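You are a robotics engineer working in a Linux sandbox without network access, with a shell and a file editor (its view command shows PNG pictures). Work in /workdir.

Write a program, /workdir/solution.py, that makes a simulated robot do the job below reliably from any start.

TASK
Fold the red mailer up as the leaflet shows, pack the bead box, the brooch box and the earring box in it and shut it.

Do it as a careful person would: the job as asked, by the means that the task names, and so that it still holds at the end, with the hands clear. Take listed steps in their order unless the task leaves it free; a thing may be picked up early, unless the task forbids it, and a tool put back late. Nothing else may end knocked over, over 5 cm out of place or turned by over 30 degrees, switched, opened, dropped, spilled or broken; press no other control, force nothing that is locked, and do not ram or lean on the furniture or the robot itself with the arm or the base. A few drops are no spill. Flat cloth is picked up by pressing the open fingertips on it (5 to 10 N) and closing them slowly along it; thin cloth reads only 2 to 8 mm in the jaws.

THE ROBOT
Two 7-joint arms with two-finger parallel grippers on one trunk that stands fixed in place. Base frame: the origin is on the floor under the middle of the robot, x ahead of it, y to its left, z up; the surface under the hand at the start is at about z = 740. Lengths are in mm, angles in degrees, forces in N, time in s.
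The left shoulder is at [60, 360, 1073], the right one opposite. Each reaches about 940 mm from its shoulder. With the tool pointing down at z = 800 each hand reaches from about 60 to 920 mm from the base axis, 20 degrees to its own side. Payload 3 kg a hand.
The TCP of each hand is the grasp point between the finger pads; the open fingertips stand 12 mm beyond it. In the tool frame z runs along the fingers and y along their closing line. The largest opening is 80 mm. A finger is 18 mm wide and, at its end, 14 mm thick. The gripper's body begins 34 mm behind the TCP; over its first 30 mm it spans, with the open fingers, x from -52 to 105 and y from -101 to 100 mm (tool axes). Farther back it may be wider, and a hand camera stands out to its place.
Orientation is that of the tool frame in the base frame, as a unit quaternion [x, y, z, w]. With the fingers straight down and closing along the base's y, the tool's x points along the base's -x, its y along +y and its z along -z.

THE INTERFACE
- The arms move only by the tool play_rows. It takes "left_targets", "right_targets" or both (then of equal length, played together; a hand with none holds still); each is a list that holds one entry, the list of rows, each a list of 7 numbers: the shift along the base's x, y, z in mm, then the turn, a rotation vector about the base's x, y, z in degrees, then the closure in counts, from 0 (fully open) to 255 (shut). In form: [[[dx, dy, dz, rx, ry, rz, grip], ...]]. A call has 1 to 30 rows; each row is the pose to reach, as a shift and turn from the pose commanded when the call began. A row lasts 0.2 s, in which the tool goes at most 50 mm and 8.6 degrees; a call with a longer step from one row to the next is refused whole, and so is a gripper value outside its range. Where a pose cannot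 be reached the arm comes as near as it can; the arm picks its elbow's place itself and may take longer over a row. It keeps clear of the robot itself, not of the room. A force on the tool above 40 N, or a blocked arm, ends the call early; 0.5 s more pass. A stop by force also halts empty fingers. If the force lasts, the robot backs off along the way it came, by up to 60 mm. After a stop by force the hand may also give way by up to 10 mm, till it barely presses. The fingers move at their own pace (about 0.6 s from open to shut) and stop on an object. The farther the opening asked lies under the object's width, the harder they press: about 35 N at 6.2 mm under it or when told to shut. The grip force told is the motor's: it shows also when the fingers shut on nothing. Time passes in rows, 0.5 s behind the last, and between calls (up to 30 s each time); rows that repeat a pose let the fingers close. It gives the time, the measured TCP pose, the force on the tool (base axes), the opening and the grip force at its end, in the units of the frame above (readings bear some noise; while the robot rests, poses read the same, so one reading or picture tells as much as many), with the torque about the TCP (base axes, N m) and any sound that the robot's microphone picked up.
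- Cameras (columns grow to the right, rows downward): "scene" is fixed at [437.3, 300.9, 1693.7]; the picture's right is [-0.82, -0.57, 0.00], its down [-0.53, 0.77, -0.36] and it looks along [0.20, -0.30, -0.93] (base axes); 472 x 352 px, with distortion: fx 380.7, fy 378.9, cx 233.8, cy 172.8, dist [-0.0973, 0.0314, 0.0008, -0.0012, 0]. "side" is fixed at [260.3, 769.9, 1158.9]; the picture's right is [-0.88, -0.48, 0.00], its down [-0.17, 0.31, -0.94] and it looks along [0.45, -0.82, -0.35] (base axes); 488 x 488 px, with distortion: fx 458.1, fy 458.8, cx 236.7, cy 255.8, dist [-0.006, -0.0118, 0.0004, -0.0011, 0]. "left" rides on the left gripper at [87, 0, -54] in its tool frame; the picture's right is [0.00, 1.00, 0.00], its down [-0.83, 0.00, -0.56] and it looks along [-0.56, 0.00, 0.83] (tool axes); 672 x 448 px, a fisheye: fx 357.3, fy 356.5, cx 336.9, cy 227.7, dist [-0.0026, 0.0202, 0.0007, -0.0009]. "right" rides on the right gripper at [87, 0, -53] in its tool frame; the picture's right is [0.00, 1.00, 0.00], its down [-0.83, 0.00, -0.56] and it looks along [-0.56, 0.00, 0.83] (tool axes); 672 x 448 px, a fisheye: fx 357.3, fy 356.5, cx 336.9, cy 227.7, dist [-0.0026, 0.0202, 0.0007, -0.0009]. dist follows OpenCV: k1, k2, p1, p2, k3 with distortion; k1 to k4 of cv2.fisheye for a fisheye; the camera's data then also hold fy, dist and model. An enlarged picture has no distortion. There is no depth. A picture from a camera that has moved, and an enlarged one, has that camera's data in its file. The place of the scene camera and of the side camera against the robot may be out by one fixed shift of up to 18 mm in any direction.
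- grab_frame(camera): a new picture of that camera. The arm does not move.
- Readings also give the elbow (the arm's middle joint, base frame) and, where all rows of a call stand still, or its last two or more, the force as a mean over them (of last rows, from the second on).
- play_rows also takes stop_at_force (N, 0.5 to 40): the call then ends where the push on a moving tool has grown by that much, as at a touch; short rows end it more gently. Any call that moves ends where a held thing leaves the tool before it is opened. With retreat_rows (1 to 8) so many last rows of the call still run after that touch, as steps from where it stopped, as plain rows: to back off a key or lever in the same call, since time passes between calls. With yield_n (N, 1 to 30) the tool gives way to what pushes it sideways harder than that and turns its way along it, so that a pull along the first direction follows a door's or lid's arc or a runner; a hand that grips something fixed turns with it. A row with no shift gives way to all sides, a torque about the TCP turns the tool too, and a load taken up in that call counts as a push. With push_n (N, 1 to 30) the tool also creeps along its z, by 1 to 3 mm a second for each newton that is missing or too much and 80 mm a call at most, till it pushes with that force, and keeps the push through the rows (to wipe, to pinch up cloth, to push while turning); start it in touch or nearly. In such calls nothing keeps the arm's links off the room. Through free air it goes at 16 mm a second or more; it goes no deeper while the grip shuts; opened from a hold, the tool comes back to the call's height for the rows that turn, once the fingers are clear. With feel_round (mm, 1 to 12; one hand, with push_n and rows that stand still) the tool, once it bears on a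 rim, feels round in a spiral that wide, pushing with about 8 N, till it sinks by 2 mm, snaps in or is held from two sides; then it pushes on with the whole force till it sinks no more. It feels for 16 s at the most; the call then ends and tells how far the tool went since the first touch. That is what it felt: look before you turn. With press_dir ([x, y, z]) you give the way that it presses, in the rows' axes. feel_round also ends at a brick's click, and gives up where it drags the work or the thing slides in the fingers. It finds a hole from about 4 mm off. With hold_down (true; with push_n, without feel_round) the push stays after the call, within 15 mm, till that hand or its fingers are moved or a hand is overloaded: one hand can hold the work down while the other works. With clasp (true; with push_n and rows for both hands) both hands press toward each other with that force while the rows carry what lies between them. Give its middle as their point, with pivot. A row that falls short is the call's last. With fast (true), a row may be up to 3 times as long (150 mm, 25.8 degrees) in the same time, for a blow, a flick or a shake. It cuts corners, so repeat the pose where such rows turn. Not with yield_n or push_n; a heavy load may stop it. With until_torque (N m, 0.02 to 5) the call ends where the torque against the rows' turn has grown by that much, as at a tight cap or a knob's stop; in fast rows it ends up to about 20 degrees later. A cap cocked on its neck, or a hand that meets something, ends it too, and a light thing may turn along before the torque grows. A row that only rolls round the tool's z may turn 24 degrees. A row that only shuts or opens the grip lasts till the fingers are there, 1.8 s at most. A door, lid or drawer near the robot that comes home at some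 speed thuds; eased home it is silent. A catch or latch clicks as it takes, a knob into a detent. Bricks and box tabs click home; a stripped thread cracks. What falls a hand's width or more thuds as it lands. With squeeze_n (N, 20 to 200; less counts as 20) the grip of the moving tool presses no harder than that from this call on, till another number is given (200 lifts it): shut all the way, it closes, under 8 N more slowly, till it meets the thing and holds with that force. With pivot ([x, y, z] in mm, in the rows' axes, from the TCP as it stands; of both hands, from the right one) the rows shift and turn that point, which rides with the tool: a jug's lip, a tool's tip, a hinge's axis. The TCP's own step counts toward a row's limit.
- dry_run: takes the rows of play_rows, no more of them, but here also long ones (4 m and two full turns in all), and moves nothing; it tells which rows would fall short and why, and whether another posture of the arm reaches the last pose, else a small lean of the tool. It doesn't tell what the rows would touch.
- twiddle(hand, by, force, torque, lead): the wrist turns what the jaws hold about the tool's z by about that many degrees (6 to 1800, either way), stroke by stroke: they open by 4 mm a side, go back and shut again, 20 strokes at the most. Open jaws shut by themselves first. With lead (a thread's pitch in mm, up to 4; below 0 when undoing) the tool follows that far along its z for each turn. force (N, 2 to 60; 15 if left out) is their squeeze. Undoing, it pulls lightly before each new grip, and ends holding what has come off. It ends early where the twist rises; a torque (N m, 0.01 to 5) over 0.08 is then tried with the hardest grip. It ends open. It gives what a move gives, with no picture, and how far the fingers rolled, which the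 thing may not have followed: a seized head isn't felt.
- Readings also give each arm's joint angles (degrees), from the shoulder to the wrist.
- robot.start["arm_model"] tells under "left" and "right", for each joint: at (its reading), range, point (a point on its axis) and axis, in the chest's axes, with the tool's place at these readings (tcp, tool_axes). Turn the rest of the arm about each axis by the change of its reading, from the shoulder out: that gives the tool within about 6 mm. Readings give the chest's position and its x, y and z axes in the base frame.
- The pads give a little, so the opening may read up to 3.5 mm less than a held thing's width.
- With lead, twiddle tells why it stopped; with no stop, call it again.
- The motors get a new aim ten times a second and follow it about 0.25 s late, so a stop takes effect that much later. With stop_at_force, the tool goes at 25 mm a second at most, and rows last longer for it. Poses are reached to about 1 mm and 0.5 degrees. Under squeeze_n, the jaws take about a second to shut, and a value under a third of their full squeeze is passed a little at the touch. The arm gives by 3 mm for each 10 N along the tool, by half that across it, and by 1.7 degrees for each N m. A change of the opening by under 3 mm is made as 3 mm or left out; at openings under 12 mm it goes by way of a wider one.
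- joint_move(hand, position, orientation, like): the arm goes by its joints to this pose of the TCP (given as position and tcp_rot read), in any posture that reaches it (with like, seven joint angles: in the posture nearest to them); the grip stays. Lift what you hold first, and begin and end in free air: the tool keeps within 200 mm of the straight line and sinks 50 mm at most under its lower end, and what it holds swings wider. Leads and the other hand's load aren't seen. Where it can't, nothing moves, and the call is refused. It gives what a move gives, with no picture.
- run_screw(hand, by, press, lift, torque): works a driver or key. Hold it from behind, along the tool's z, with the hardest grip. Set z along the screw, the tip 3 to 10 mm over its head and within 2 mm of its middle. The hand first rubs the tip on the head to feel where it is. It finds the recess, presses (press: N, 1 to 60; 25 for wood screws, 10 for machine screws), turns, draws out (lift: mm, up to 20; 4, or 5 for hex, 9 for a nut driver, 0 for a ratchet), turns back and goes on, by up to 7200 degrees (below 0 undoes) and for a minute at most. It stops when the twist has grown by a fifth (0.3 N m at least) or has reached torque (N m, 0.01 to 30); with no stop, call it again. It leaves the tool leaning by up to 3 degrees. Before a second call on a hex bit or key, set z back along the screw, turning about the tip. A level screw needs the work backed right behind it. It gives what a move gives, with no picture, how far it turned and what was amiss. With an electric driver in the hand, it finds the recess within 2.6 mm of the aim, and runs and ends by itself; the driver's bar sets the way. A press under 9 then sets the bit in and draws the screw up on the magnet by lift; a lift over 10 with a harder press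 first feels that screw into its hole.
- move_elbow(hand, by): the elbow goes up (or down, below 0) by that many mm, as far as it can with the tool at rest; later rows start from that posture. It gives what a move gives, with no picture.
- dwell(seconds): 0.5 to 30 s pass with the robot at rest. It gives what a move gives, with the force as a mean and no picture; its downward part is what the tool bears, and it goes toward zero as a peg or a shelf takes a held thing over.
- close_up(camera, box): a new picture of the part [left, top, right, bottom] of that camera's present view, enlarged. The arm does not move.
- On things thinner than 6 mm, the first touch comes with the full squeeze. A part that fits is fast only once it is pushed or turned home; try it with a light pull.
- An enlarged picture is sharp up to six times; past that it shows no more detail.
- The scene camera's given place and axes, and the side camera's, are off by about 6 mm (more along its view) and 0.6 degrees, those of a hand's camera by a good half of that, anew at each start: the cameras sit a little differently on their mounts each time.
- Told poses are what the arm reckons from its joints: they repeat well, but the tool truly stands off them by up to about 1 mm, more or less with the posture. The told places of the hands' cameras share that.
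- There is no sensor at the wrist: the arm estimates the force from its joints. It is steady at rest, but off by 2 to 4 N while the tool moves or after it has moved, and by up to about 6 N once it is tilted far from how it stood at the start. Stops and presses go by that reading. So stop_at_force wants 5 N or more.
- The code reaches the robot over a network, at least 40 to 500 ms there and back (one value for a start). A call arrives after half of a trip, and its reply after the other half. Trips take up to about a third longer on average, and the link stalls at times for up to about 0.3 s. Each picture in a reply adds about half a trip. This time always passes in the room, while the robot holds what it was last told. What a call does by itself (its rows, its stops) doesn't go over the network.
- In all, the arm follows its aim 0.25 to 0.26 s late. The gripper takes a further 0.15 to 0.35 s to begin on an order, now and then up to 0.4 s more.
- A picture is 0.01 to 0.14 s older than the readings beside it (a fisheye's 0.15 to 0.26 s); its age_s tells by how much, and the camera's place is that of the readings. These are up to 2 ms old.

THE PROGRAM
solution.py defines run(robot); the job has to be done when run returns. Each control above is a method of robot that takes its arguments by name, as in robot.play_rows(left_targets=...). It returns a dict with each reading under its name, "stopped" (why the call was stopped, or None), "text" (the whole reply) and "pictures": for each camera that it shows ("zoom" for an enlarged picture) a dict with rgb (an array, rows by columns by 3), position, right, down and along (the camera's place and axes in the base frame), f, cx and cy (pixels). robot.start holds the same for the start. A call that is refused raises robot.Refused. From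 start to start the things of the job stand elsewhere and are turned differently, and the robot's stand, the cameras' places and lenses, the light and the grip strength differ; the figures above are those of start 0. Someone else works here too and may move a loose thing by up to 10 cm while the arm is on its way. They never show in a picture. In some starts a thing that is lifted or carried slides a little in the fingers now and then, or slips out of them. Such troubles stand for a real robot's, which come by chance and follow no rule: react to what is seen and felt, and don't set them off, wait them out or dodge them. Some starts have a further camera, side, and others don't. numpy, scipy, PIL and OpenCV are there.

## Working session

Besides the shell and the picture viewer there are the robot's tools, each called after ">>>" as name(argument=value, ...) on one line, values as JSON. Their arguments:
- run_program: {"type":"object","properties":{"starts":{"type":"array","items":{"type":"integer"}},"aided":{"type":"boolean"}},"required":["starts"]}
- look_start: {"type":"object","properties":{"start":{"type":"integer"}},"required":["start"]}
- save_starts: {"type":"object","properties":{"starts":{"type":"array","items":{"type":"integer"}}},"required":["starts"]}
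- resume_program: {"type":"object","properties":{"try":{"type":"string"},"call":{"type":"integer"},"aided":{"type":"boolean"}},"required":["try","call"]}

Start 0 reads:
clock: 0.0
left_position: [533.9, 313.6, 991.7]
left_tcp_rot: [-0.001, 1.0, 0.0, 0.0]
left_ft_force: [0.0, 0.0, 0.0]
left_torque: [0.0, 0.0, 0.0]
left_grip_width: 80.0
left_grasp_force: 0.1
left_joint angles: [2.0, -6.1, 3.6, 138.4, 0.5, 47.7, 5.3]
left_elbow: [108.1, 353.0, 1395.9]
right_position: [555.0, -180.8, 995.8]
right_tcp_rot: [0.0, 1.0, 0.0, -0.001]
right_ft_force: [0.0, 0.0, 0.0]
right_torque: [0.0, 0.0, 0.0]
right_grip_width: 80.0
right_grasp_force: 0.0
right_joint angles: [15.2, 1.6, 4.6, 128.4, -0.2, 50.1, 20.0]
right_elbow: [146.1, -329.9, 1387.0]
chest position: [-0.1, -0.1, 1073.0]
chest axes: [[1.0, 0.0004, 0.0], [-0.0004, 1.0, 0.0], [0.0, 0.0, 1.0]]
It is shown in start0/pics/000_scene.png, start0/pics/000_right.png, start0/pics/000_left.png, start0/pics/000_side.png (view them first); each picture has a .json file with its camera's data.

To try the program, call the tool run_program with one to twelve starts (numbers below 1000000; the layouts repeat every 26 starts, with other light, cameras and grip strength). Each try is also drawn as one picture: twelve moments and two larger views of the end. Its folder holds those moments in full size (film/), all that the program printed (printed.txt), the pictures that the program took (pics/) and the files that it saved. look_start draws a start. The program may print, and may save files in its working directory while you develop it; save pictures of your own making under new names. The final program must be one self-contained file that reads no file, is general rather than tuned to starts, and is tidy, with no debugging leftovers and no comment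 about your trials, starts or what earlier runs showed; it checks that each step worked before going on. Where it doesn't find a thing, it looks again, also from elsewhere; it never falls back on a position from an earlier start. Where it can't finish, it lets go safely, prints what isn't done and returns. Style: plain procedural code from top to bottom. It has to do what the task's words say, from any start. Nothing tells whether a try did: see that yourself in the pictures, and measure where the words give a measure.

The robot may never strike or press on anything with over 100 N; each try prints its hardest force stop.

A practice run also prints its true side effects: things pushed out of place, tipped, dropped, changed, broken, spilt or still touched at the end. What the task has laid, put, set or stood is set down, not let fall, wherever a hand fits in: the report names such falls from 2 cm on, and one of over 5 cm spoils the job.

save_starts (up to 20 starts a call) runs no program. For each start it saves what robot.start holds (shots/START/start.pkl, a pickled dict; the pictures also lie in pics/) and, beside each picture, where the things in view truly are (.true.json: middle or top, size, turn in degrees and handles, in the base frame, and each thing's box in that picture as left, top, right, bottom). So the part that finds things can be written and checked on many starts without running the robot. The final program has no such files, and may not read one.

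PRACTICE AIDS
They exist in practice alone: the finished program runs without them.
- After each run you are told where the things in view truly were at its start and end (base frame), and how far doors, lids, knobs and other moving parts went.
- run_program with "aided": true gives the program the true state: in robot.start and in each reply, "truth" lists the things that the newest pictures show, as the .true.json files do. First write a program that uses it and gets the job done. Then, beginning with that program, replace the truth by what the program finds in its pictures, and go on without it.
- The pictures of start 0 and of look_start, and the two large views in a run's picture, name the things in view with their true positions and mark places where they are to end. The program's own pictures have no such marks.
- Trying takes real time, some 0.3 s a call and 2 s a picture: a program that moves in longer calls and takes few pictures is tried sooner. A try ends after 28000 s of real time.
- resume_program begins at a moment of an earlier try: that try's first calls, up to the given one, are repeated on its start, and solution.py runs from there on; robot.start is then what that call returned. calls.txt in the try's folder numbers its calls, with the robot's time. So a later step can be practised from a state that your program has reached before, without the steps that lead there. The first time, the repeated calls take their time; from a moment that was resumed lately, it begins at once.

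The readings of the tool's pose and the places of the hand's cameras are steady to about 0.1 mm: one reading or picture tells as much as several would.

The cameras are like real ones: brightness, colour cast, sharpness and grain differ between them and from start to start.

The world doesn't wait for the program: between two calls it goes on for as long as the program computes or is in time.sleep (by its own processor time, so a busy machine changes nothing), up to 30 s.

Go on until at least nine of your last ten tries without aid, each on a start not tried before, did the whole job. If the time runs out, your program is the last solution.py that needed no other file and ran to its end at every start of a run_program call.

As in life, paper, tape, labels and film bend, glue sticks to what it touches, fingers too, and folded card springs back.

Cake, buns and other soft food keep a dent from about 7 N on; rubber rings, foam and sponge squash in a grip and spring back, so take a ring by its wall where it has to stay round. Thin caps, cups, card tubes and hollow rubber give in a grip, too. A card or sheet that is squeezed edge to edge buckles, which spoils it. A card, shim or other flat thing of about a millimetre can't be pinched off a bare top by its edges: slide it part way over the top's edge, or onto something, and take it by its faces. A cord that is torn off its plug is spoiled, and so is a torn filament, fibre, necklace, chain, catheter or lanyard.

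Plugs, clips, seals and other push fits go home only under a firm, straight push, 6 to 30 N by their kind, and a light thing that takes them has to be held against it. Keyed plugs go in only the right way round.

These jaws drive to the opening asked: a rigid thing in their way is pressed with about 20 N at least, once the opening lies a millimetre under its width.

```bash
cd /workdir; ls -laR . | head -50; cat start0/pics/*.json | head -300; nproc; free -g
```

```text
.:
total 16
drwxr-xr-x  4 agent agent 4096 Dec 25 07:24 .
drwxr-xr-x 22 root  root  4096 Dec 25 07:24 ..
drwxr-xr-x  2 agent agent 4096 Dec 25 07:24 pics
drwxr-xr-x  3 agent agent 4096 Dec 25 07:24 start0

./pics:
total 8
drwxr-xr-x 2 agent agent 4096 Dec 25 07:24 .
drwxr-xr-x 4 agent agent 4096 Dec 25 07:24 ..

./start0:
total 12
drwxr-xr-x 3 agent agent 4096 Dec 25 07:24 .
drwxr-xr-x 4 agent agent 4096 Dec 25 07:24 ..
drwxr-xr-x 2 agent agent 4096 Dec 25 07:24 pics

./start0/pics:
total 1500
drwxr-xr-x 2 agent agent   4096 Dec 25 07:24 .
drwxr-xr-x 3 agent agent   4096 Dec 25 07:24 ..
-rw-r--r-- 1 agent agent    269 Jan  1  1970 000_left.json
-rw-r--r-- 1 agent agent 467024 Jan  1  1970 000_left.png
-rw-r--r-- 1 agent agent    269 Jan  1  1970 000_right.json
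-rw-r--r-- 1 agent agent 412812 Jan  1  1970 000_right.png
-rw-r--r-- 1 agent agent    275 Jan  1  1970 000_scene.json
-rw-r--r-- 1 agent agent 250830 Jan  1  1970 000_scene.png
-rw-r--r-- 1 agent agent    276 Jan  1  1970 000_side.json
-rw-r--r-- 1 agent agent 369850 Jan  1  1970 000_side.png
{"position": [448.0, 312.9, 1045.5], "right": [-0.0028, 1.0, 0.0006], "down": [0.827, 0.0019, 0.5622], "along": [0.5622, 0.0021, -0.8271], "f": 357.3, "cx": 336.9, "cy": 227.7, "fy": 356.5, "dist": [-0.0026, 0.0202, 0.0007, -0.0009], "model": "fisheye", "age_s": 0.228}{"position": [467.9, -180.3, 1049.8], "right": [-0.001, 1.0, 0.0003], "down": [0.8276, 0.0007, 0.5614], "along": [0.5614, 0.0008, -0.8276], "f": 357.3, "cx": 336.9, "cy": 227.7, "fy": 356.5, "dist": [-0.0026, 0.0202, 0.0007, -0.0009], "model": "fisheye", "age_s": 0.23}{"position": [437.3, 300.9, 1693.7], "right": [-0.825, -0.5652, 0.0], "down": [-0.5274, 0.7698, -0.3595], "along": [0.2032, -0.2966, -0.9331], "f": 380.7, "cx": 233.8, "cy": 172.8, "fy": 378.9, "dist": [-0.0973, 0.0314, 0.0008, -0.0012, 0], "model": "radial", "age_s": 0.049}{"position": [260.3, 769.9, 1158.9], "right": [-0.8761, -0.4821, 0.0], "down": [-0.1694, 0.3077, -0.9363], "along": [0.4514, -0.8203, -0.3513], "f": 458.1, "cx": 236.7, "cy": 255.8, "fy": 458.8, "dist": [-0.006, -0.0118, 0.0004, -0.0011, 0], "model": "radial", "age_s": 0.048}2
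               total        used        free      shared  buff/cache   available
Mem:               3           0           3           0           0           3
Swap:              0           0           0
```

View /workdir/start0/pics/000_scene.png

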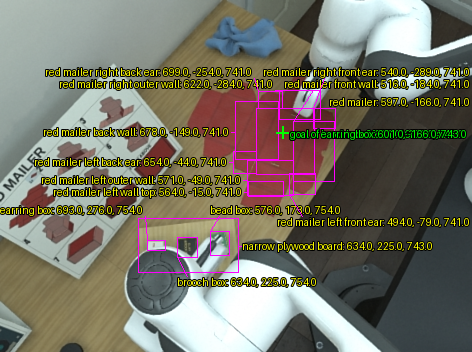

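View /workdir/start0/pics/000_right.png

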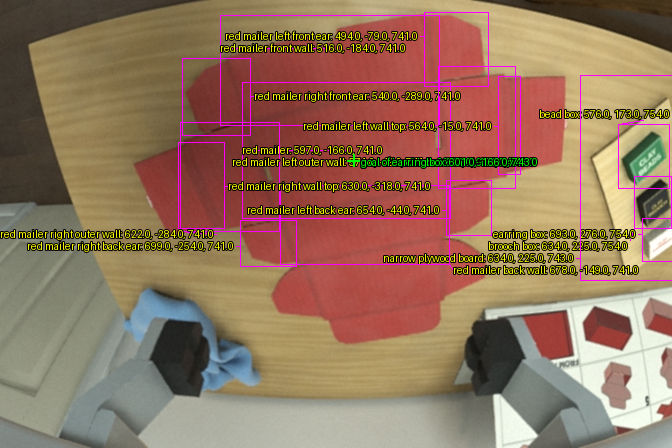

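View /workdir/start0/pics/000_left.png

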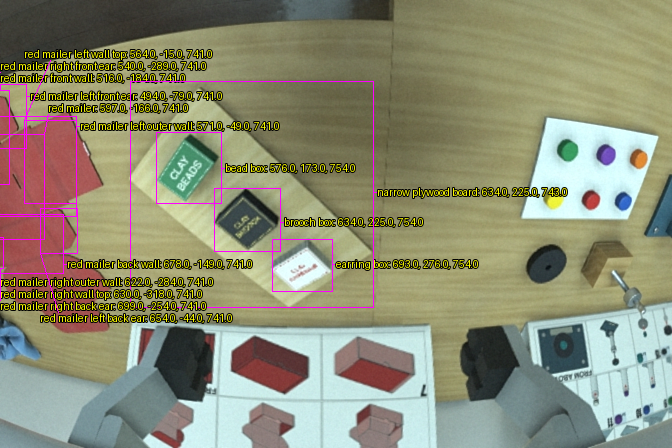

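View /workdir/start0/pics/000_side.png

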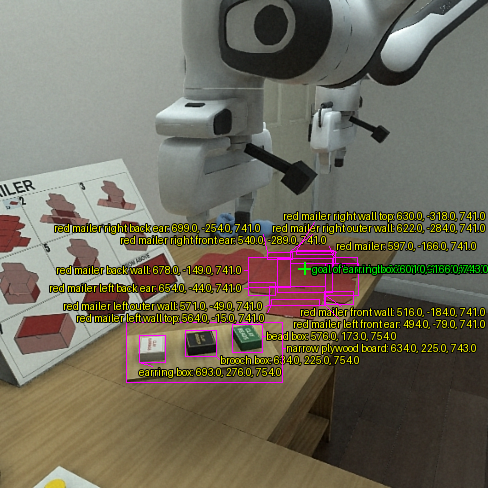

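>>> save_starts(starts=[0,1,2,3,4,5,6,7,8,9,10,11,12])

```text
shots/0: start.pkl, pics/000_scene.true.json, pics/000_right.true.json, pics/000_left.true.json, pics/000_side.true.json
shots/1: start.pkl, pics/000_scene.true.json, pics/000_right.true.json, pics/000_left.true.json, pics/000_side.true.json
shots/2: start.pkl, pics/000_scene.true.json, pics/000_right.true.json, pics/000_left.true.json, pics/000_side.true.json
shots/3: start.pkl, pics/000_scene.true.json, pics/000_right.true.json, pics/000_left.true.json, pics/000_side.true.json
shots/4: start.pkl, pics/000_scene.true.json, pics/000_right.true.json, pics/000_left.true.json, pics/000_side.true.json
shots/5: start.pkl, pics/000_scene.true.json, pics/000_right.true.json, pics/000_left.true.json, pics/000_side.true.json
shots/6: start.pkl, pics/000_scene.true.json, pics/000_right.true.json, pics/000_left.true.json, pics/000_side.true.json
shots/7: start.pkl, pics/000_scene.true.json, pics/000_right.true.json, pics/000_left.true.json, pics/000_side.true.json
shots/8: start.pkl, pics/000_scene.true.json, pics/000_right.true.json, pics/000_left.true.json, pics/000_side.true.json
shots/9: start.pkl, pics/000_scene.true.json, pics/000_right.true.json, pics/000_left.true.json, pics/000_side.true.json
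shots/10: start.pkl, pics/000_scene.true.json, pics/000_right.true.json, pics/000_left.true.json, pics/000_side.true.json
shots/11: start.pkl, pics/000_scene.true.json, pics/000_right.true.json, pics/000_left.true.json, pics/000_side.true.json
shots/12: start.pkl, pics/000_scene.true.json, pics/000_right.true.json, pics/000_left.true.json, pics/000_side.true.json
```

>>> save_starts(starts=[13,14,15,16,17,18,19,20,21,22,23,24,25])

```text
shots/13: start.pkl, pics/000_scene.true.json, pics/000_right.true.json, pics/000_left.true.json, pics/000_side.true.json
shots/14: start.pkl, pics/000_scene.true.json, pics/000_right.true.json, pics/000_left.true.json, pics/000_side.true.json
shots/15: start.pkl, pics/000_scene.true.json, pics/000_right.true.json, pics/000_left.true.json, pics/000_side.true.json
shots/16: start.pkl, pics/000_scene.true.json, pics/000_right.true.json, pics/000_left.true.json, pics/000_side.true.json
shots/17: start.pkl, pics/000_scene.true.json, pics/000_right.true.json, pics/000_left.true.json, pics/000_side.true.json
shots/18: start.pkl, pics/000_scene.true.json, pics/000_right.true.json, pics/000_left.true.json, pics/000_side.true.json
shots/19: start.pkl, pics/000_scene.true.json, pics/000_right.true.json, pics/000_left.true.json, pics/000_side.true.json
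shots/20: start.pkl, pics/000_scene.true.json, pics/000_right.true.json, pics/000_left.true.json, pics/000_side.true.json
shots/21: start.pkl, pics/000_scene.true.json, pics/000_right.true.json, pics/000_left.true.json, pics/000_side.true.json
shots/22: start.pkl, pics/000_scene.true.json, pics/000_right.true.json, pics/000_left.true.json, pics/000_side.true.json
shots/23: start.pkl, pics/000_scene.true.json, pics/000_right.true.json, pics/000_left.true.json, pics/000_side.true.json
shots/24: start.pkl, pics/000_scene.true.json, pics/000_right.true.json, pics/000_left.true.json, pics/000_side.true.json
shots/25: start.pkl, pics/000_scene.true.json, pics/000_right.true.json, pics/000_left.true.json, pics/000_side.true.json
```

```bash
cd /workdir; ls shots/0 shots/0/pics; python3 -c "
import pickle,json
s=pickle.load(open('shots/0/start.pkl','rb'))
for k,v in s.items():
    if k!='pictures': print(k,':',v)
for k,v in s['pictures'].items(): print(k,{a:(b if a!='rgb' else b.shape) for a,b in v.items()})
"; cat shots/0/pics/000_right.true.json; python3 -V; pip list 2>/dev/null
```

```text
shots/0:
pics
start.pkl

shots/0/pics:
000_left.json
000_left.png
000_left.true.json
000_right.json
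000_right.png
000_right.true.json
000_scene.json
000_scene.png
000_scene.true.json
000_side.json
000_side.png
000_side.true.json
stopped : None
text : clock: 0.0
left_position: [533.9, 313.6, 991.7]
left_tcp_rot: [-0.001, 1.0, 0.0, 0.0]
left_ft_force: [0.0, 0.0, 0.0]
left_torque: [0.0, 0.0, 0.0]
left_grip_width: 80.0
left_grasp_force: 0.1
left_joint angles: [2.0, -6.1, 3.6, 138.4, 0.5, 47.7, 5.3]
left_elbow: [108.1, 353.0, 1395.9]
right_position: [555.0, -180.8, 995.8]
right_tcp_rot: [0.0, 1.0, 0.0, -0.001]
right_ft_force: [0.0, 0.0, 0.0]
right_torque: [0.0, 0.0, 0.0]
right_grip_width: 80.0
right_grasp_force: 0.0
right_joint angles: [15.2, 1.6, 4.6, 128.4, -0.2, 50.1, 20.0]
right_elbow: [146.1, -329.9, 1387.0]
chest position: [-0.1, -0.1, 1073.0]
chest axes: [[1.0, 0.0004, 0.0], [-0.0004, 1.0, 0.0], [0.0, 0.0, 1.0]]
clock : 0.0
left_position : [533.9, 313.6, 991.7]
left_tcp_rot : [-0.001, 1.0, 0.0, 0.0]
left_ft_force : [0.0, 0.0, 0.0]
left_torque : [0.0, 0.0, 0.0]
left_grip_width : 80.0
left_grasp_force : 0.1
left_joint angles : [2.0, -6.1, 3.6, 138.4, 0.5, 47.7, 5.3]
left_elbow : [108.1, 353.0, 1395.9]
right_position : [555.0, -180.8, 995.8]
right_tcp_rot : [0.0, 1.0, 0.0, -0.001]
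right_ft_force : [0.0, 0.0, 0.0]
right_torque : [0.0, 0.0, 0.0]
right_grip_width : 80.0
right_grasp_force : 0.0
right_joint angles : [15.2, 1.6, 4.6, 128.4, -0.2, 50.1, 20.0]
right_elbow : [146.1, -329.9, 1387.0]
chest position : [-0.1, -0.1, 1073.0]
chest axes : [[1.0, 0.0004, 0.0], [-0.0004, 1.0, 0.0], [0.0, 0.0, 1.0]]
arm_model : {'left': {'at': [2.01, -6.08, 3.61, 138.36, 0.52, 47.74, 5.29], 'range': [[-164.0, 164.0], [-99.0, 99.0], [-164.0, 164.0], [6.0, 174.0], [-164.0, 164.0], [-33.0, 179.0], [-209.0, 119.0]], 'point': [[60.0, 360.0, 0.0], [60.0, 360.0, 0.0], [26.5, 361.2, 314.2], [108.2, 353.1, 322.9], [446.3, 321.3, 125.6], [446.3, 321.3, 125.6], [533.8, 313.2, 18.6]], 'axis': [[0.0, 0.0, -1.0], [0.0351, 0.9994, 0.0], [0.1059, -0.0037, -0.9944], [0.0976, 0.9952, 0.0067], [-0.7367, 0.0677, 0.6729], [0.0914, 0.9958, -0.0001], [0.0004, 0.0001, 1.0]], 'slides': [False, False, False, False, False, False, False], 'tcp': [533.8, 313.2, -81.4], 'tool_axes': [[-1.0, -0.0008, 0.0004], [-0.0008, 1.0, -0.0001], [-0.0004, -0.0001, -1.0]]}, 'right': {'at': [15.23, 1.62, 4.64, 128.38, -0.17, 50.08, 20.03], 'range': [[-164.0, 164.0], [-99.0, 99.0], [-164.0, 164.0], [6.0, 174.0], [-164.0, 164.0], [-33.0, 179.0], [-209.0, 119.0]], 'point': [[60.0, -360.0, 0.0], [60.0, -360.0, 0.0], [68.6, -357.7, 315.9], [146.2, -329.6, 313.6], [472.5, -211.2, 130.0], [472.5, -211.2, 130.0], [555.1, -181.1, 22.9]], 'axis': [[0.0, 0.0, 1.0], [-0.2628, 0.9649, 0.0], [0.0272, 0.0074, 0.9996], [-0.34, 0.9404, 0.0023], [0.72, 0.2619, -0.6427], [-0.3418, 0.9398, 0.0], [-0.0012, -0.0004, -1.0]], 'slides': [False, False, False, False, False, False, False], 'tcp': [555.0, -181.2, -77.1], 'tool_axes': [[-1.0, 0.0008, 0.0012], [0.0008, 1.0, -0.0004], [-0.0012, -0.0004, -1.0]]}}
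scene {'position': array([ 437.3,  300.9, 1693.7]), 'right': array([-0.825 , -0.5652,  0.    ]), 'down': array([-0.5274,  0.7698, -0.3595]), 'along': array([ 0.2032, -0.2966, -0.9331]), 'f': 380.7, 'cx': 233.8, 'cy': 172.8, 'fy': 378.9, 'dist': array([-0.0973,  0.0314,  0.0008, -0.0012,  0.    ]), 'model': 'radial', 'age_s': 0.049, 'rgb': (352, 472, 3)}
right {'position': array([ 467.9, -180.3, 1049.8]), 'right': array([-1.e-03,  1.e+00,  3.e-04]), 'down': array([8.276e-01, 7.000e-04, 5.614e-01]), 'along': array([ 5.614e-01,  8.000e-04, -8.276e-01]), 'f': 357.3, 'cx': 336.9, 'cy': 227.7, 'fy': 356.5, 'dist': array([-0.0026,  0.0202,  0.0007, -0.0009]), 'model': 'fisheye', 'age_s': 0.23, 'rgb': (448, 672, 3)}
left {'position': array([ 448. ,  312.9, 1045.5]), 'right': array([-2.8e-03,  1.0e+00,  6.0e-04]), 'down': array([0.827 , 0.0019, 0.5622]), 'along': array([ 0.5622,  0.0021, -0.8271]), 'f': 357.3, 'cx': 336.9, 'cy': 227.7, 'fy': 356.5, 'dist': array([-0.0026,  0.0202,  0.0007, -0.0009]), 'model': 'fisheye', 'age_s': 0.228, 'rgb': (448, 672, 3)}
side {'position': array([ 260.3,  769.9, 1158.9]), 'right': array([-0.8761, -0.4821,  0.    ]), 'down': array([-0.1694,  0.3077, -0.9363]), 'along': array([ 0.4514, -0.8203, -0.3513]), 'f': 458.1, 'cx': 236.7, 'cy': 255.8, 'fy': 458.8, 'dist': array([-0.006 , -0.0118,  0.0004, -0.0011,  0.    ]), 'model': 'radial', 'age_s': 0.048, 'rgb': (488, 488, 3)}
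{"time_s": 0.0, "things": [{"name": "red mailer", "centre": [597.0, -166.0, 741.0], "size": [176.0, 103.0, 3.0], "yaw": -78.0, "tilt": 0, "foot_top_z": [740.0, 743.0], "box": [242, 82, 450, 218]}, {"name": "bead box", "centre": [576.0, 173.0, 754.0], "size": [55.0, 36.0, 16.0], "yaw": 136.0, "tilt": 0, "foot_top_z": [746.0, 762.0], "box": [618, 124, 669, 188]}, {"name": "red mailer inside", "top": [601.0, -166.0, 743.0], "size": [132.0, 76.0], "yaw": -78.0}, {"name": "brooch box", "centre": [634.0, 225.0, 754.0], "size": [46.0, 46.0, 16.0], "yaw": 131.0, "tilt": 0, "foot_top_z": [746.0, 762.0], "box": [634, 176, 671, 228]}, {"name": "earring box", "centre": [693.0, 276.0, 754.0], "size": [50.0, 40.0, 16.0], "yaw": 127.0, "tilt": 0, "foot_top_z": [746.0, 762.0], "box": [642, 218, 675, 261]}, {"name": "red mailer front wall", "centre": [516.0, -184.0, 741.0], "moves": "turns", "axis": [-0.21, 0.98, 0.0], "pivot": [547.0, -177.0, 741.0], "now": 0.0, "shut_open": [90.0, 0.0], "box": [220, 15, 439, 125]}, {"name": "red mailer right front ear", "centre": [540.0, -289.0, 741.0], "handles": [[547.0, -305.0, 741.0]], "moves": "turns", "axis": [-0.98, -0.21, 0.0], "pivot": [533.0, -267.0, 741.0], "now": -0.0, "shut_open": [90.0, 0.0], "box": [182, 58, 250, 135]}, {"name": "red mailer left front ear", "centre": [494.0, -79.0, 741.0], "handles": [[494.0, -61.0, 741.0]], "moves": "turns", "axis": [0.98, 0.21, 0.0], "pivot": [497.0, -101.0, 741.0], "now": -0.0, "shut_open": [90.0, 0.0], "box": [424, 12, 488, 86]}, {"name": "narrow plywood board", "centre": [634.0, 225.0, 743.0], "size": [130.0, 240.0, 6.0], "yaw": 131.0, "tilt": 0, "foot_top_z": [740.0, 746.0], "box": [580, 75, 686, 280]}, {"name": "red mailer right outer wall", "centre": [622.0, -284.0, 741.0], "moves": "turns", "axis":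 [-0.98, -0.21, 0.0], "pivot": [616.0, -253.0, 741.0], "now": -0.0, "shut_open": [90.0, 0.0], "box": [180, 122, 279, 231]}, {"name": "red mailer back wall", "centre": [678.0, -149.0, 741.0], "moves": "turns", "axis": [0.21, -0.98, 0.0], "pivot": [647.0, -155.0, 741.0], "now": -0.0, "shut_open": [90.0, 0.0], "box": [280, 185, 449, 264]}, {"name": "red mailer left outer wall", "centre": [571.0, -49.0, 741.0], "moves": "turns", "axis": [0.98, 0.21, 0.0], "pivot": [578.0, -80.0, 741.0], "now": -0.0, "shut_open": [90.0, 0.0], "box": [438, 66, 515, 188]}, {"name": "red mailer right wall top", "centre": [630.0, -318.0, 741.0], "moves": "turns", "axis": [-0.98, -0.21, 0.0], "pivot": [629.0, -314.0, 741.0], "now": -0.0, "shut_open": [90.0, 0.0], "box": [178, 142, 224, 228]}, {"name": "red mailer right back ear", "centre": [699.0, -254.0, 741.0], "handles": [[699.0, -271.0, 741.0]], "moves": "turns", "axis": [-0.98, -0.21, 0.0], "pivot": [697.0, -231.0, 741.0], "now": 0.0, "shut_open": [90.0, 0.0], "box": [240, 220, 296, 266]}, {"name": "red mailer left wall top", "centre": [564.0, -15.0, 741.0], "moves": "turns", "axis": [0.98, 0.21, 0.0], "pivot": [565.0, -19.0, 741.0], "now": -0.0, "shut_open": [90.0, 0.0], "box": [498, 76, 520, 174]}, {"name": "red mailer left back ear", "centre": [654.0, -44.0, 741.0], "handles": [[646.0, -28.0, 741.0]], "moves": "turns", "axis": [0.98, 0.21, 0.0], "pivot": [661.0, -66.0, 741.0], "now": 0.0, "shut_open": [90.0, 0.0], "box": [446, 180, 491, 235]}]}Python 3.13.15
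```

```bash
cd /workdir; python3 -c "
import json,glob
for s in range(26):
    T={}
    for f in glob.glob(f'shots/{s}/pics/*.true.json'):
        for t in json.load(open(f))['things']: T[t['name']]=t
    import pickle
    S=pickle.load(open(f'shots/{s}/start.pkl','rb'))
    print(s,S['left_position'],S['right_position'],list(S['pictures']))
    for n,t in T.items():
        if 'size' in t: print('   ',n,t.get('centre',t.get('top')),t['size'],t['yaw'],t.get('foot_top_z'))
    if s==0: print(list(T))
"; python3 -c "import numpy,scipy,cv2,PIL;print(numpy.__version__,scipy.__version__,cv2.__version__,PIL.__version__)"; python3 -c "import mujoco"; python3 -c "import matplotlib"; which gcc g++
```

```text
0 [533.9, 313.6, 991.7] [555.0, -180.8, 995.8] ['scene', 'right', 'left', 'side']
    red mailer [597.0, -166.0, 741.0] [176.0, 103.0, 3.0] -78.0 [740.0, 743.0]
    bead box [576.0, 173.0, 754.0] [55.0, 36.0, 16.0] 136.0 [746.0, 762.0]
    red mailer inside [601.0, -166.0, 743.0] [132.0, 76.0] -78.0 None
    brooch box [634.0, 225.0, 754.0] [46.0, 46.0, 16.0] 131.0 [746.0, 762.0]
    earring box [693.0, 276.0, 754.0] [50.0, 40.0, 16.0] 127.0 [746.0, 762.0]
    narrow plywood board [634.0, 225.0, 743.0] [130.0, 240.0, 6.0] 131.0 [740.0, 746.0]
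['red mailer', 'bead box', 'red mailer inside', 'brooch box', 'earring box', 'red mailer front wall', 'red mailer right front ear', 'red mailer left front ear', 'narrow plywood board', 'red mailer right outer wall', 'red mailer back wall', 'red mailer left outer wall', 'red mailer right wall top', 'red mailer right back ear', 'red mailer left wall top', 'red mailer left back ear']
1 [533.9, 350.1, 1062.3] [575.0, -135.4, 1066.5] ['scene', 'right', 'left', 'side']
    red mailer [610.0, -168.0, 742.0] [176.0, 103.0, 3.0] -139.0 [740.0, 744.0]
    bead box [592.0, 294.0, 754.0] [55.0, 36.0, 16.0] 85.0 [746.0, 762.0]
    red mailer inside [613.0, -171.0, 743.0] [132.0, 76.0] -139.0 None
    brooch box [669.0, 280.0, 754.0] [46.0, 46.0, 16.0] 80.0 [746.0, 762.0]
    earring box [746.0, 267.0, 754.0] [50.0, 40.0, 16.0] 75.0 [746.0, 762.0]
    narrow plywood board [669.0, 280.0, 743.0] [130.0, 240.0, 6.0] 80.0 [740.0, 746.0]
2 [582.6, 247.8, 985.4] [639.8, -253.6, 1040.5] ['scene', 'right', 'left', 'side']
    red mailer [618.0, -208.0, 741.0] [176.0, 103.0, 3.0] -133.0 [740.0, 743.0]
    bead box [713.0, 137.0, 754.0] [55.0, 36.0, 16.0] -70.0 [746.0, 762.0]
    red mailer inside [621.0, -211.0, 743.0] [132.0, 76.0] -133.0 None
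    brooch box [638.0, 116.0, 754.0] [46.0, 46.0, 16.0] -75.0 [746.0, 762.0]
    earring box [563.0, 96.0, 754.0] [50.0, 40.0, 16.0] -79.0 [746.0, 762.0]
    narrow plywood board [638.0, 116.0, 743.0] [130.0, 240.0, 6.0] -75.0 [740.0, 746.0]
3 [581.7, 249.3, 1070.0] [621.1, -258.8, 988.9] ['scene', 'right', 'left', 'side']
    red mailer [574.0, -182.0, 741.0] [176.0, 103.0, 3.0] -70.0 [740.0, 743.0]
    bead box [588.0, 165.0, 754.0] [55.0, 36.0, 16.0] 138.0 [746.0, 762.0]
    red mailer inside [578.0, -181.0, 743.0] [132.0, 76.0] -70.0 None
    brooch box [645.0, 218.0, 754.0] [46.0, 46.0, 16.0] 133.0 [746.0, 762.0]
    earring box [702.0, 272.0, 754.0] [50.0, 40.0, 16.0] 129.0 [746.0, 762.0]
4 [516.2, 244.1, 972.9] [597.7, -215.7, 1031.4] ['scene', 'right', 'left', 'side']
    red mailer [599.0, -128.0, 741.0] [176.0, 103.0, 3.0] -107.0 [740.0, 743.0]
    bead box [586.0, 202.0, 754.0] [55.0, 36.0, 16.0] 94.0 [746.0, 762.0]
    red mailer inside [603.0, -129.0, 743.0] [132.0, 76.0] -107.0 None
    brooch box [664.0, 200.0, 754.0] [46.0, 46.0, 16.0] 89.0 [746.0, 762.0]
    earring box [742.0, 199.0, 754.0] [50.0, 40.0, 16.0] 84.0 [746.0, 762.0]
    narrow plywood board [664.0, 200.0, 743.0] [130.0, 240.0, 6.0] 89.0 [740.0, 746.0]
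5 [538.7, 241.2, 1035.3] [586.9, -301.2, 1014.2] ['scene', 'right', 'left', 'side']
    red mailer [635.0, -174.0, 742.0] [176.0, 103.0, 3.0] -131.0 [740.0, 743.0]
    bead box [707.0, 108.0, 754.0] [55.0, 36.0, 16.0] -148.0 [746.0, 762.0]
    red mailer inside [638.0, -177.0, 743.0] [132.0, 76.0] -131.0 None
    brooch box [671.0, 177.0, 754.0] [46.0, 46.0, 16.0] -152.0 [746.0, 762.0]
    earring box [634.0, 246.0, 754.0] [50.0, 40.0, 16.0] -157.0 [746.0, 762.0]
    narrow plywood board [671.0, 177.0, 743.0] [130.0, 240.0, 6.0] -152.0 [740.0, 746.0]
6 [490.1, 207.9, 1027.1] [487.7, -224.2, 1029.9] ['scene', 'right', 'left', 'side']
    red mailer [558.0, -170.0, 741.0] [176.0, 103.0, 3.0] -83.0 [740.0, 743.0]
    bead box [684.0, 224.0, 754.0] [55.0, 36.0, 16.0] -76.0 [746.0, 762.0]
    red mailer inside [562.0, -169.0, 743.0] [132.0, 76.0] -83.0 None
    brooch box [607.0, 211.0, 754.0] [46.0, 46.0, 16.0] -81.0 [746.0, 762.0]
    earring box [530.0, 199.0, 754.0] [50.0, 40.0, 16.0] -86.0 [746.0, 762.0]
    narrow plywood board [607.0, 211.0, 743.0] [130.0, 240.0, 6.0] -81.0 [740.0, 746.0]
7 [606.4, 275.6, 1050.2] [572.4, -185.0, 1009.0] ['scene', 'right', 'left', 'side']
    red mailer [633.0, -189.0, 741.0] [176.0, 103.0, 3.0] -87.0 [740.0, 743.0]
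    bead box [543.0, 298.0, 754.0] [55.0, 36.0, 16.0] 23.0 [746.0, 762.0]
    red mailer inside [637.0, -189.0, 743.0] [132.0, 76.0] -87.0 None
    brooch box [567.0, 224.0, 754.0] [46.0, 46.0, 16.0] 18.0 [746.0, 762.0]
    earring box [592.0, 150.0, 754.0] [50.0, 40.0, 16.0] 14.0 [746.0, 762.0]
    narrow plywood board [567.0, 224.0, 743.0] [130.0, 240.0, 6.0] 18.0 [740.0, 746.0]
8 [469.7, 243.9, 1012.0] [556.2, -186.4, 983.6] ['scene', 'right', 'left', 'side']
    red mailer [631.0, -169.0, 742.0] [176.0, 103.0, 3.0] -119.0 [740.0, 743.0]
    bead box [544.0, 204.0, 754.0] [55.0, 36.0, 16.0] 75.0 [746.0, 762.0]
    red mailer inside [635.0, -171.0, 743.0] [132.0, 76.0] -119.0 None
    brooch box [617.0, 178.0, 754.0] [46.0, 46.0, 16.0] 70.0 [746.0, 762.0]
    earring box [691.0, 152.0, 754.0] [50.0, 40.0, 16.0] 66.0 [746.0, 762.0]
    narrow plywood board [617.0, 178.0, 743.0] [130.0, 240.0, 6.0] 70.0 [740.0, 746.0]
9 [483.5, 243.2, 1081.3] [640.7, -204.0, 1014.2] ['scene', 'right', 'left', 'side']
    red mailer [593.0, -130.0, 741.0] [176.0, 103.0, 3.0] -87.0 [740.0, 743.0]
    bead box [564.0, 173.0, 754.0] [55.0, 36.0, 16.0] 173.0 [746.0, 762.0]
    red mailer inside [597.0, -130.0, 743.0] [132.0, 76.0] -87.0 None
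    brooch box [580.0, 250.0, 754.0] [46.0, 46.0, 16.0] 168.0 [746.0, 762.0]
    earring box [596.0, 326.0, 754.0] [50.0, 40.0, 16.0] 164.0 [746.0, 762.0]
10 [500.1, 208.2, 1026.8] [635.9, -215.6, 1021.9] ['scene', 'right', 'left', 'side']
    red mailer [616.0, -138.0, 741.0] [176.0, 103.0, 3.0] -35.0 [740.0, 743.0]
    bead box [698.0, 197.0, 754.0] [55.0, 36.0, 16.0] -76.0 [746.0, 762.0]
    red mailer inside [618.0, -135.0, 743.0] [132.0, 76.0] -35.0 None
    brooch box [621.0, 184.0, 754.0] [46.0, 46.0, 16.0] -80.0 [746.0, 762.0]
    earring box [544.0, 171.0, 754.0] [50.0, 40.0, 16.0] -85.0 [746.0, 762.0]
    narrow plywood board [621.0, 184.0, 743.0] [130.0, 240.0, 6.0] -80.0 [740.0, 746.0]
11 [605.8, 290.3, 1064.9] [461.8, -248.6, 1051.0] ['scene', 'right', 'left', 'side']
    red mailer [614.0, -186.0, 741.0] [176.0, 103.0, 3.0] -75.0 [740.0, 743.0]
    bead box [735.0, 225.0, 754.0] [55.0, 36.0, 16.0] -51.0 [746.0, 762.0]
    red mailer inside [618.0, -185.0, 743.0] [132.0, 76.0] -75.0 None
    brooch box [671.0, 181.0, 754.0] [46.0, 46.0, 16.0] -55.0 [746.0, 762.0]
    earring box [606.0, 137.0, 754.0] [50.0, 40.0, 16.0] -60.0 [746.0, 762.0]
    narrow plywood board [671.0, 181.0, 743.0] [130.0, 240.0, 6.0] -55.0 [740.0, 746.0]
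    yellow clay slug [608.0, 545.0, 752.0] [21.0, 21.0, 12.0] -90.0 [746.0, 758.0]
12 [617.1, 187.4, 1081.2] [467.6, -251.1, 1013.7] ['scene', 'right', 'left', 'side']
    red mailer [620.0, -257.0, 741.0] [176.0, 103.0, 3.0] -82.0 [740.0, 743.0]
    bead box [625.0, 37.0, 754.0] [55.0, 36.0, 16.0] -167.0 [746.0, 762.0]
    red mailer inside [624.0, -256.0, 743.0] [132.0, 76.0] -82.0 None
    brooch box [614.0, 115.0, 754.0] [46.0, 46.0, 16.0] -172.0 [746.0, 762.0]
    earring box [602.0, 192.0, 754.0] [50.0, 40.0, 16.0] -176.0 [746.0, 762.0]
    narrow plywood board [614.0, 115.0, 743.0] [130.0, 240.0, 6.0] -172.0 [740.0, 746.0]
13 [640.8, 157.6, 1056.7] [606.5, -256.7, 1024.1] ['scene', 'right', 'left', 'side']
    red mailer [679.0, -242.0, 741.0] [176.0, 103.0, 3.0] -121.0 [740.0, 743.0]
    bead box [846.0, 38.0, 754.0] [55.0, 36.0, 16.0] -138.0 [746.0, 762.0]
    red mailer inside [683.0, -244.0, 743.0] [132.0, 76.0] -121.0 None
    brooch box [799.0, 101.0, 754.0] [46.0, 46.0, 16.0] -143.0 [746.0, 762.0]
    earring box [752.0, 163.0, 754.0] [50.0, 40.0, 16.0] -148.0 [746.0, 762.0]
14 [528.7, 162.0, 1046.6] [545.6, -321.3, 1005.6] ['scene', 'right', 'left', 'side']
    red mailer [622.0, -246.0, 741.0] [176.0, 103.0, 3.0] -104.0 [740.0, 743.0]
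    bead box [590.0, 209.0, 754.0] [55.0, 36.0, 16.0] 53.0 [746.0, 762.0]
    red mailer inside [626.0, -247.0, 743.0] [132.0, 76.0] -104.0 None
    brooch box [648.0, 157.0, 754.0] [46.0, 46.0, 16.0] 48.0 [746.0, 762.0]
    earring box [706.0, 105.0, 754.0] [50.0, 40.0, 16.0] 43.0 [746.0, 762.0]
    narrow plywood board [648.0, 157.0, 743.0] [130.0, 240.0, 6.0] 48.0 [740.0, 746.0]
15 [606.8, 138.4, 989.5] [540.2, -243.2, 992.3] ['scene', 'right', 'left', 'side']
    red mailer [539.0, -205.0, 741.0] [176.0, 103.0, 3.0] -79.0 [740.0, 743.0]
    bead box [674.0, 37.0, 754.0] [55.0, 36.0, 16.0] 161.0 [746.0, 762.0]
    red mailer inside [543.0, -204.0, 743.0] [132.0, 76.0] -79.0 None
    brooch box [705.0, 108.0, 754.0] [46.0, 46.0, 16.0] 157.0 [746.0, 762.0]
    earring box [736.0, 180.0, 754.0] [50.0, 40.0, 16.0] 152.0 [746.0, 762.0]
    narrow plywood board [705.0, 108.0, 743.0] [130.0, 240.0, 6.0] 157.0 [740.0, 746.0]
16 [508.1, 233.8, 1021.8] [497.8, -244.1, 1070.2] ['scene', 'right', 'left', 'side']
    red mailer [541.0, -120.0, 741.0] [176.0, 103.0, 3.0] -103.0 [740.0, 743.0]
    bead box [716.0, 145.0, 754.0] [55.0, 36.0, 16.0] -97.0 [746.0, 762.0]
    red mailer inside [545.0, -120.0, 743.0] [132.0, 76.0] -103.0 None
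    brooch box [640.0, 160.0, 754.0] [46.0, 46.0, 16.0] -102.0 [746.0, 762.0]
    earring box [563.0, 176.0, 754.0] [50.0, 40.0, 16.0] -106.0 [746.0, 762.0]
    narrow plywood board [640.0, 160.0, 743.0] [130.0, 240.0, 6.0] -102.0 [740.0, 746.0]
17 [521.1, 230.9, 1076.6] [524.0, -232.3, 1046.8] ['scene', 'right', 'left', 'side']
    red mailer [633.0, -197.0, 741.0] [176.0, 103.0, 3.0] -109.0 [740.0, 743.0]
    bead box [683.0, 201.0, 754.0] [55.0, 36.0, 16.0] -76.0 [746.0, 762.0]
    red mailer inside [636.0, -198.0, 743.0] [132.0, 76.0] -109.0 None
    brooch box [606.0, 189.0, 754.0] [46.0, 46.0, 16.0] -81.0 [746.0, 762.0]
    earring box [529.0, 176.0, 754.0] [50.0, 40.0, 16.0] -86.0 [746.0, 762.0]
    narrow plywood board [606.0, 189.0, 743.0] [130.0, 240.0, 6.0] -81.0 [740.0, 746.0]
18 [500.8, 254.0, 1031.3] [594.1, -269.9, 993.1] ['scene', 'right', 'left', 'side']
    red mailer [509.0, -101.0, 741.0] [176.0, 103.0, 3.0] -127.0 [740.0, 743.0]
    bead box [732.0, 210.0, 754.0] [55.0, 36.0, 16.0] 44.0 [746.0, 762.0]
    red mailer inside [512.0, -104.0, 743.0] [132.0, 76.0] -127.0 None
    brooch box [782.0, 150.0, 754.0] [46.0, 46.0, 16.0] 39.0 [746.0, 762.0]
    earring box [831.0, 90.0, 754.0] [50.0, 40.0, 16.0] 35.0 [746.0, 762.0]
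19 [564.8, 229.4, 1031.4] [553.3, -338.6, 982.6] ['scene', 'right', 'left', 'side']
    red mailer [600.0, -183.0, 741.0] [176.0, 103.0, 3.0] -120.0 [740.0, 743.0]
    bead box [750.0, 87.0, 754.0] [55.0, 36.0, 16.0] -98.0 [746.0, 762.0]
    red mailer inside [603.0, -185.0, 743.0] [132.0, 76.0] -120.0 None
    brooch box [674.0, 105.0, 754.0] [46.0, 46.0, 16.0] -103.0 [746.0, 762.0]
    earring box [598.0, 122.0, 754.0] [50.0, 40.0, 16.0] -108.0 [746.0, 762.0]
    narrow plywood board [674.0, 105.0, 743.0] [130.0, 240.0, 6.0] -103.0 [740.0, 746.0]
20 [522.5, 176.3, 998.5] [519.4, -250.5, 1032.4] ['scene', 'right', 'left', 'side']
    red mailer [578.0, -208.0, 741.0] [176.0, 103.0, 3.0] -83.0 [740.0, 743.0]
    bead box [727.0, 42.0, 754.0] [55.0, 36.0, 16.0] 176.0 [746.0, 762.0]
    red mailer inside [582.0, -207.0, 743.0] [132.0, 76.0] -83.0 None
    brooch box [739.0, 119.0, 754.0] [46.0, 46.0, 16.0] 171.0 [746.0, 762.0]
    earring box [751.0, 196.0, 754.0] [50.0, 40.0, 16.0] 167.0 [746.0, 762.0]
    narrow plywood board [739.0, 119.0, 743.0] [130.0, 240.0, 6.0] 171.0 [740.0, 746.0]
21 [598.5, 180.1, 1032.0] [561.6, -295.0, 1072.3] ['scene', 'right', 'left', 'side']
    red mailer [652.0, -262.0, 741.0] [176.0, 103.0, 3.0] -107.0 [740.0, 743.0]
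    bead box [544.0, 178.0, 754.0] [55.0, 36.0, 16.0] 46.0 [746.0, 762.0]
    red mailer inside [655.0, -263.0, 743.0] [132.0, 76.0] -107.0 None
    brooch box [596.0, 119.0, 754.0] [46.0, 46.0, 16.0] 41.0 [746.0, 762.0]
    earring box [648.0, 60.0, 754.0] [50.0, 40.0, 16.0] 37.0 [746.0, 762.0]
    narrow plywood board [596.0, 119.0, 743.0] [130.0, 240.0, 6.0] 41.0 [740.0, 746.0]
    mailer leaflet [921.0, 179.0, 873.0] [420.0, 193.0, 265.0] -87.0 [740.0, 1005.0]
22 [647.9, 253.4, 985.7] [604.3, -233.6, 1022.6] ['scene', 'right', 'left', 'side']
    red mailer [600.0, -195.0, 741.0] [176.0, 103.0, 3.0] -125.0 [740.0, 743.0]
    bead box [542.0, 91.0, 754.0] [55.0, 36.0, 16.0] 118.0 [746.0, 762.0]
    red mailer inside [603.0, -197.0, 743.0] [132.0, 76.0] -125.0 None
    brooch box [614.0, 121.0, 754.0] [46.0, 46.0, 16.0] 113.0 [746.0, 762.0]
    earring box [686.0, 151.0, 754.0] [50.0, 40.0, 16.0] 108.0 [746.0, 762.0]
    narrow plywood board [614.0, 121.0, 743.0] [130.0, 240.0, 6.0] 113.0 [740.0, 746.0]
    yellow clay slug [608.0, 445.0, 752.0] [21.0, 21.0, 12.0] -90.0 [746.0, 758.0]
    green clay slug [552.0, 445.0, 752.0] [21.0, 21.0, 12.0] -90.0 [746.0, 758.0]
23 [582.1, 135.7, 1031.0] [447.3, -261.1, 1045.7] ['scene', 'right', 'left', 'side']
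    red mailer [585.0, -268.0, 741.0] [176.0, 103.0, 3.0] -100.0 [740.0, 743.0]
    bead box [515.0, 139.0, 754.0] [55.0, 36.0, 16.0] 111.0 [746.0, 762.0]
    red mailer inside [589.0, -268.0, 743.0] [132.0, 76.0] -100.0 None
    brooch box [590.0, 162.0, 754.0] [46.0, 46.0, 16.0] 107.0 [746.0, 762.0]
    earring box [664.0, 184.0, 754.0] [50.0, 40.0, 16.0] 102.0 [746.0, 762.0]
    narrow plywood board [590.0, 162.0, 743.0] [130.0, 240.0, 6.0] 107.0 [740.0, 746.0]
    mailer leaflet [890.0, 153.0, 873.0] [420.0, 193.0, 265.0] -85.0 [740.0, 1005.0]
24 [598.6, 167.4, 1068.6] [593.5, -294.2, 1032.1] ['scene', 'right', 'left', 'side']
    red mailer [682.0, -206.0, 741.0] [176.0, 103.0, 3.0] -129.0 [740.0, 743.0]
    bead box [711.0, 175.0, 754.0] [55.0, 36.0, 16.0] 62.0 [746.0, 762.0]
    red mailer inside [685.0, -208.0, 743.0] [132.0, 76.0] -129.0 None
    brooch box [776.0, 132.0, 754.0] [46.0, 46.0, 16.0] 57.0 [746.0, 762.0]
    earring box [841.0, 90.0, 754.0] [50.0, 40.0, 16.0] 52.0 [746.0, 762.0]
    narrow plywood board [776.0, 132.0, 743.0] [130.0, 240.0, 6.0] 57.0 [740.0, 746.0]
25 [602.8, 153.7, 1036.5] [538.9, -319.6, 1023.5] ['scene', 'right', 'left', 'side']
    red mailer [627.0, -218.0, 742.0] [176.0, 103.0, 3.0] -134.0 [740.0, 743.0]
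    bead box [550.0, 104.0, 754.0] [55.0, 36.0, 16.0] 83.0 [746.0, 762.0]
    red mailer inside [630.0, -221.0, 743.0] [132.0, 76.0] -134.0 None
    brooch box [627.0, 88.0, 754.0] [46.0, 46.0, 16.0] 78.0 [746.0, 762.0]
    earring box [703.0, 72.0, 754.0] [50.0, 40.0, 16.0] 74.0 [746.0, 762.0]
    narrow plywood board [627.0, 88.0, 743.0] [130.0, 240.0, 6.0] 78.0 [740.0, 746.0]
    mailer leaflet [915.0, 165.0, 873.0] [420.0, 193.0, 265.0] -90.0 [740.0, 1005.0]
2.3.5 1.16.1 4.12.0 12.3.0Traceback (most recent call last):
  File "<string>", line 1, in <module>
    import matplotlib
ModuleNotFoundError: No module named 'matplotlib'
which: no gcc in (/usr/local/sbin:/usr/local/bin:/usr/sbin:/usr/bin:/sbin:/bin)
which: no g++ in (/usr/local/sbin:/usr/local/bin:/usr/sbin:/usr/bin:/sbin:/bin)
```

```bash
cd /workdir; mkdir -p v; python3 -c "
import pickle,cv2,numpy as np
ims=[]
for s in range(26):
    S=pickle.load(open(f'shots/{s}/start.pkl','rb'))
    im=S['pictures']['scene']['rgb'][:,:,::-1].copy()
    im=cv2.resize(im,(472,352))
    cv2.putText(im,str(s),(5,25),0,0.9,(0,255,255),2)
    ims.append(im)
for k in range(2):
    L=ims[k*12:k*12+12]
    cv2.imwrite(f'v/scenes{k}.png',np.vstack([np.hstack(L[i*4:i*4+4]) for i in range(3)]))
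S=pickle.load(open('shots/0/start.pkl','rb'))
cv2.imwrite('v/r0.png',cv2.resize(S['pictures']['right']['rgb'][:,:,::-1],None,fx=2,fy=2,interpolation=cv2.INTER_CUBIC))
"
```

```text
(no output)
```

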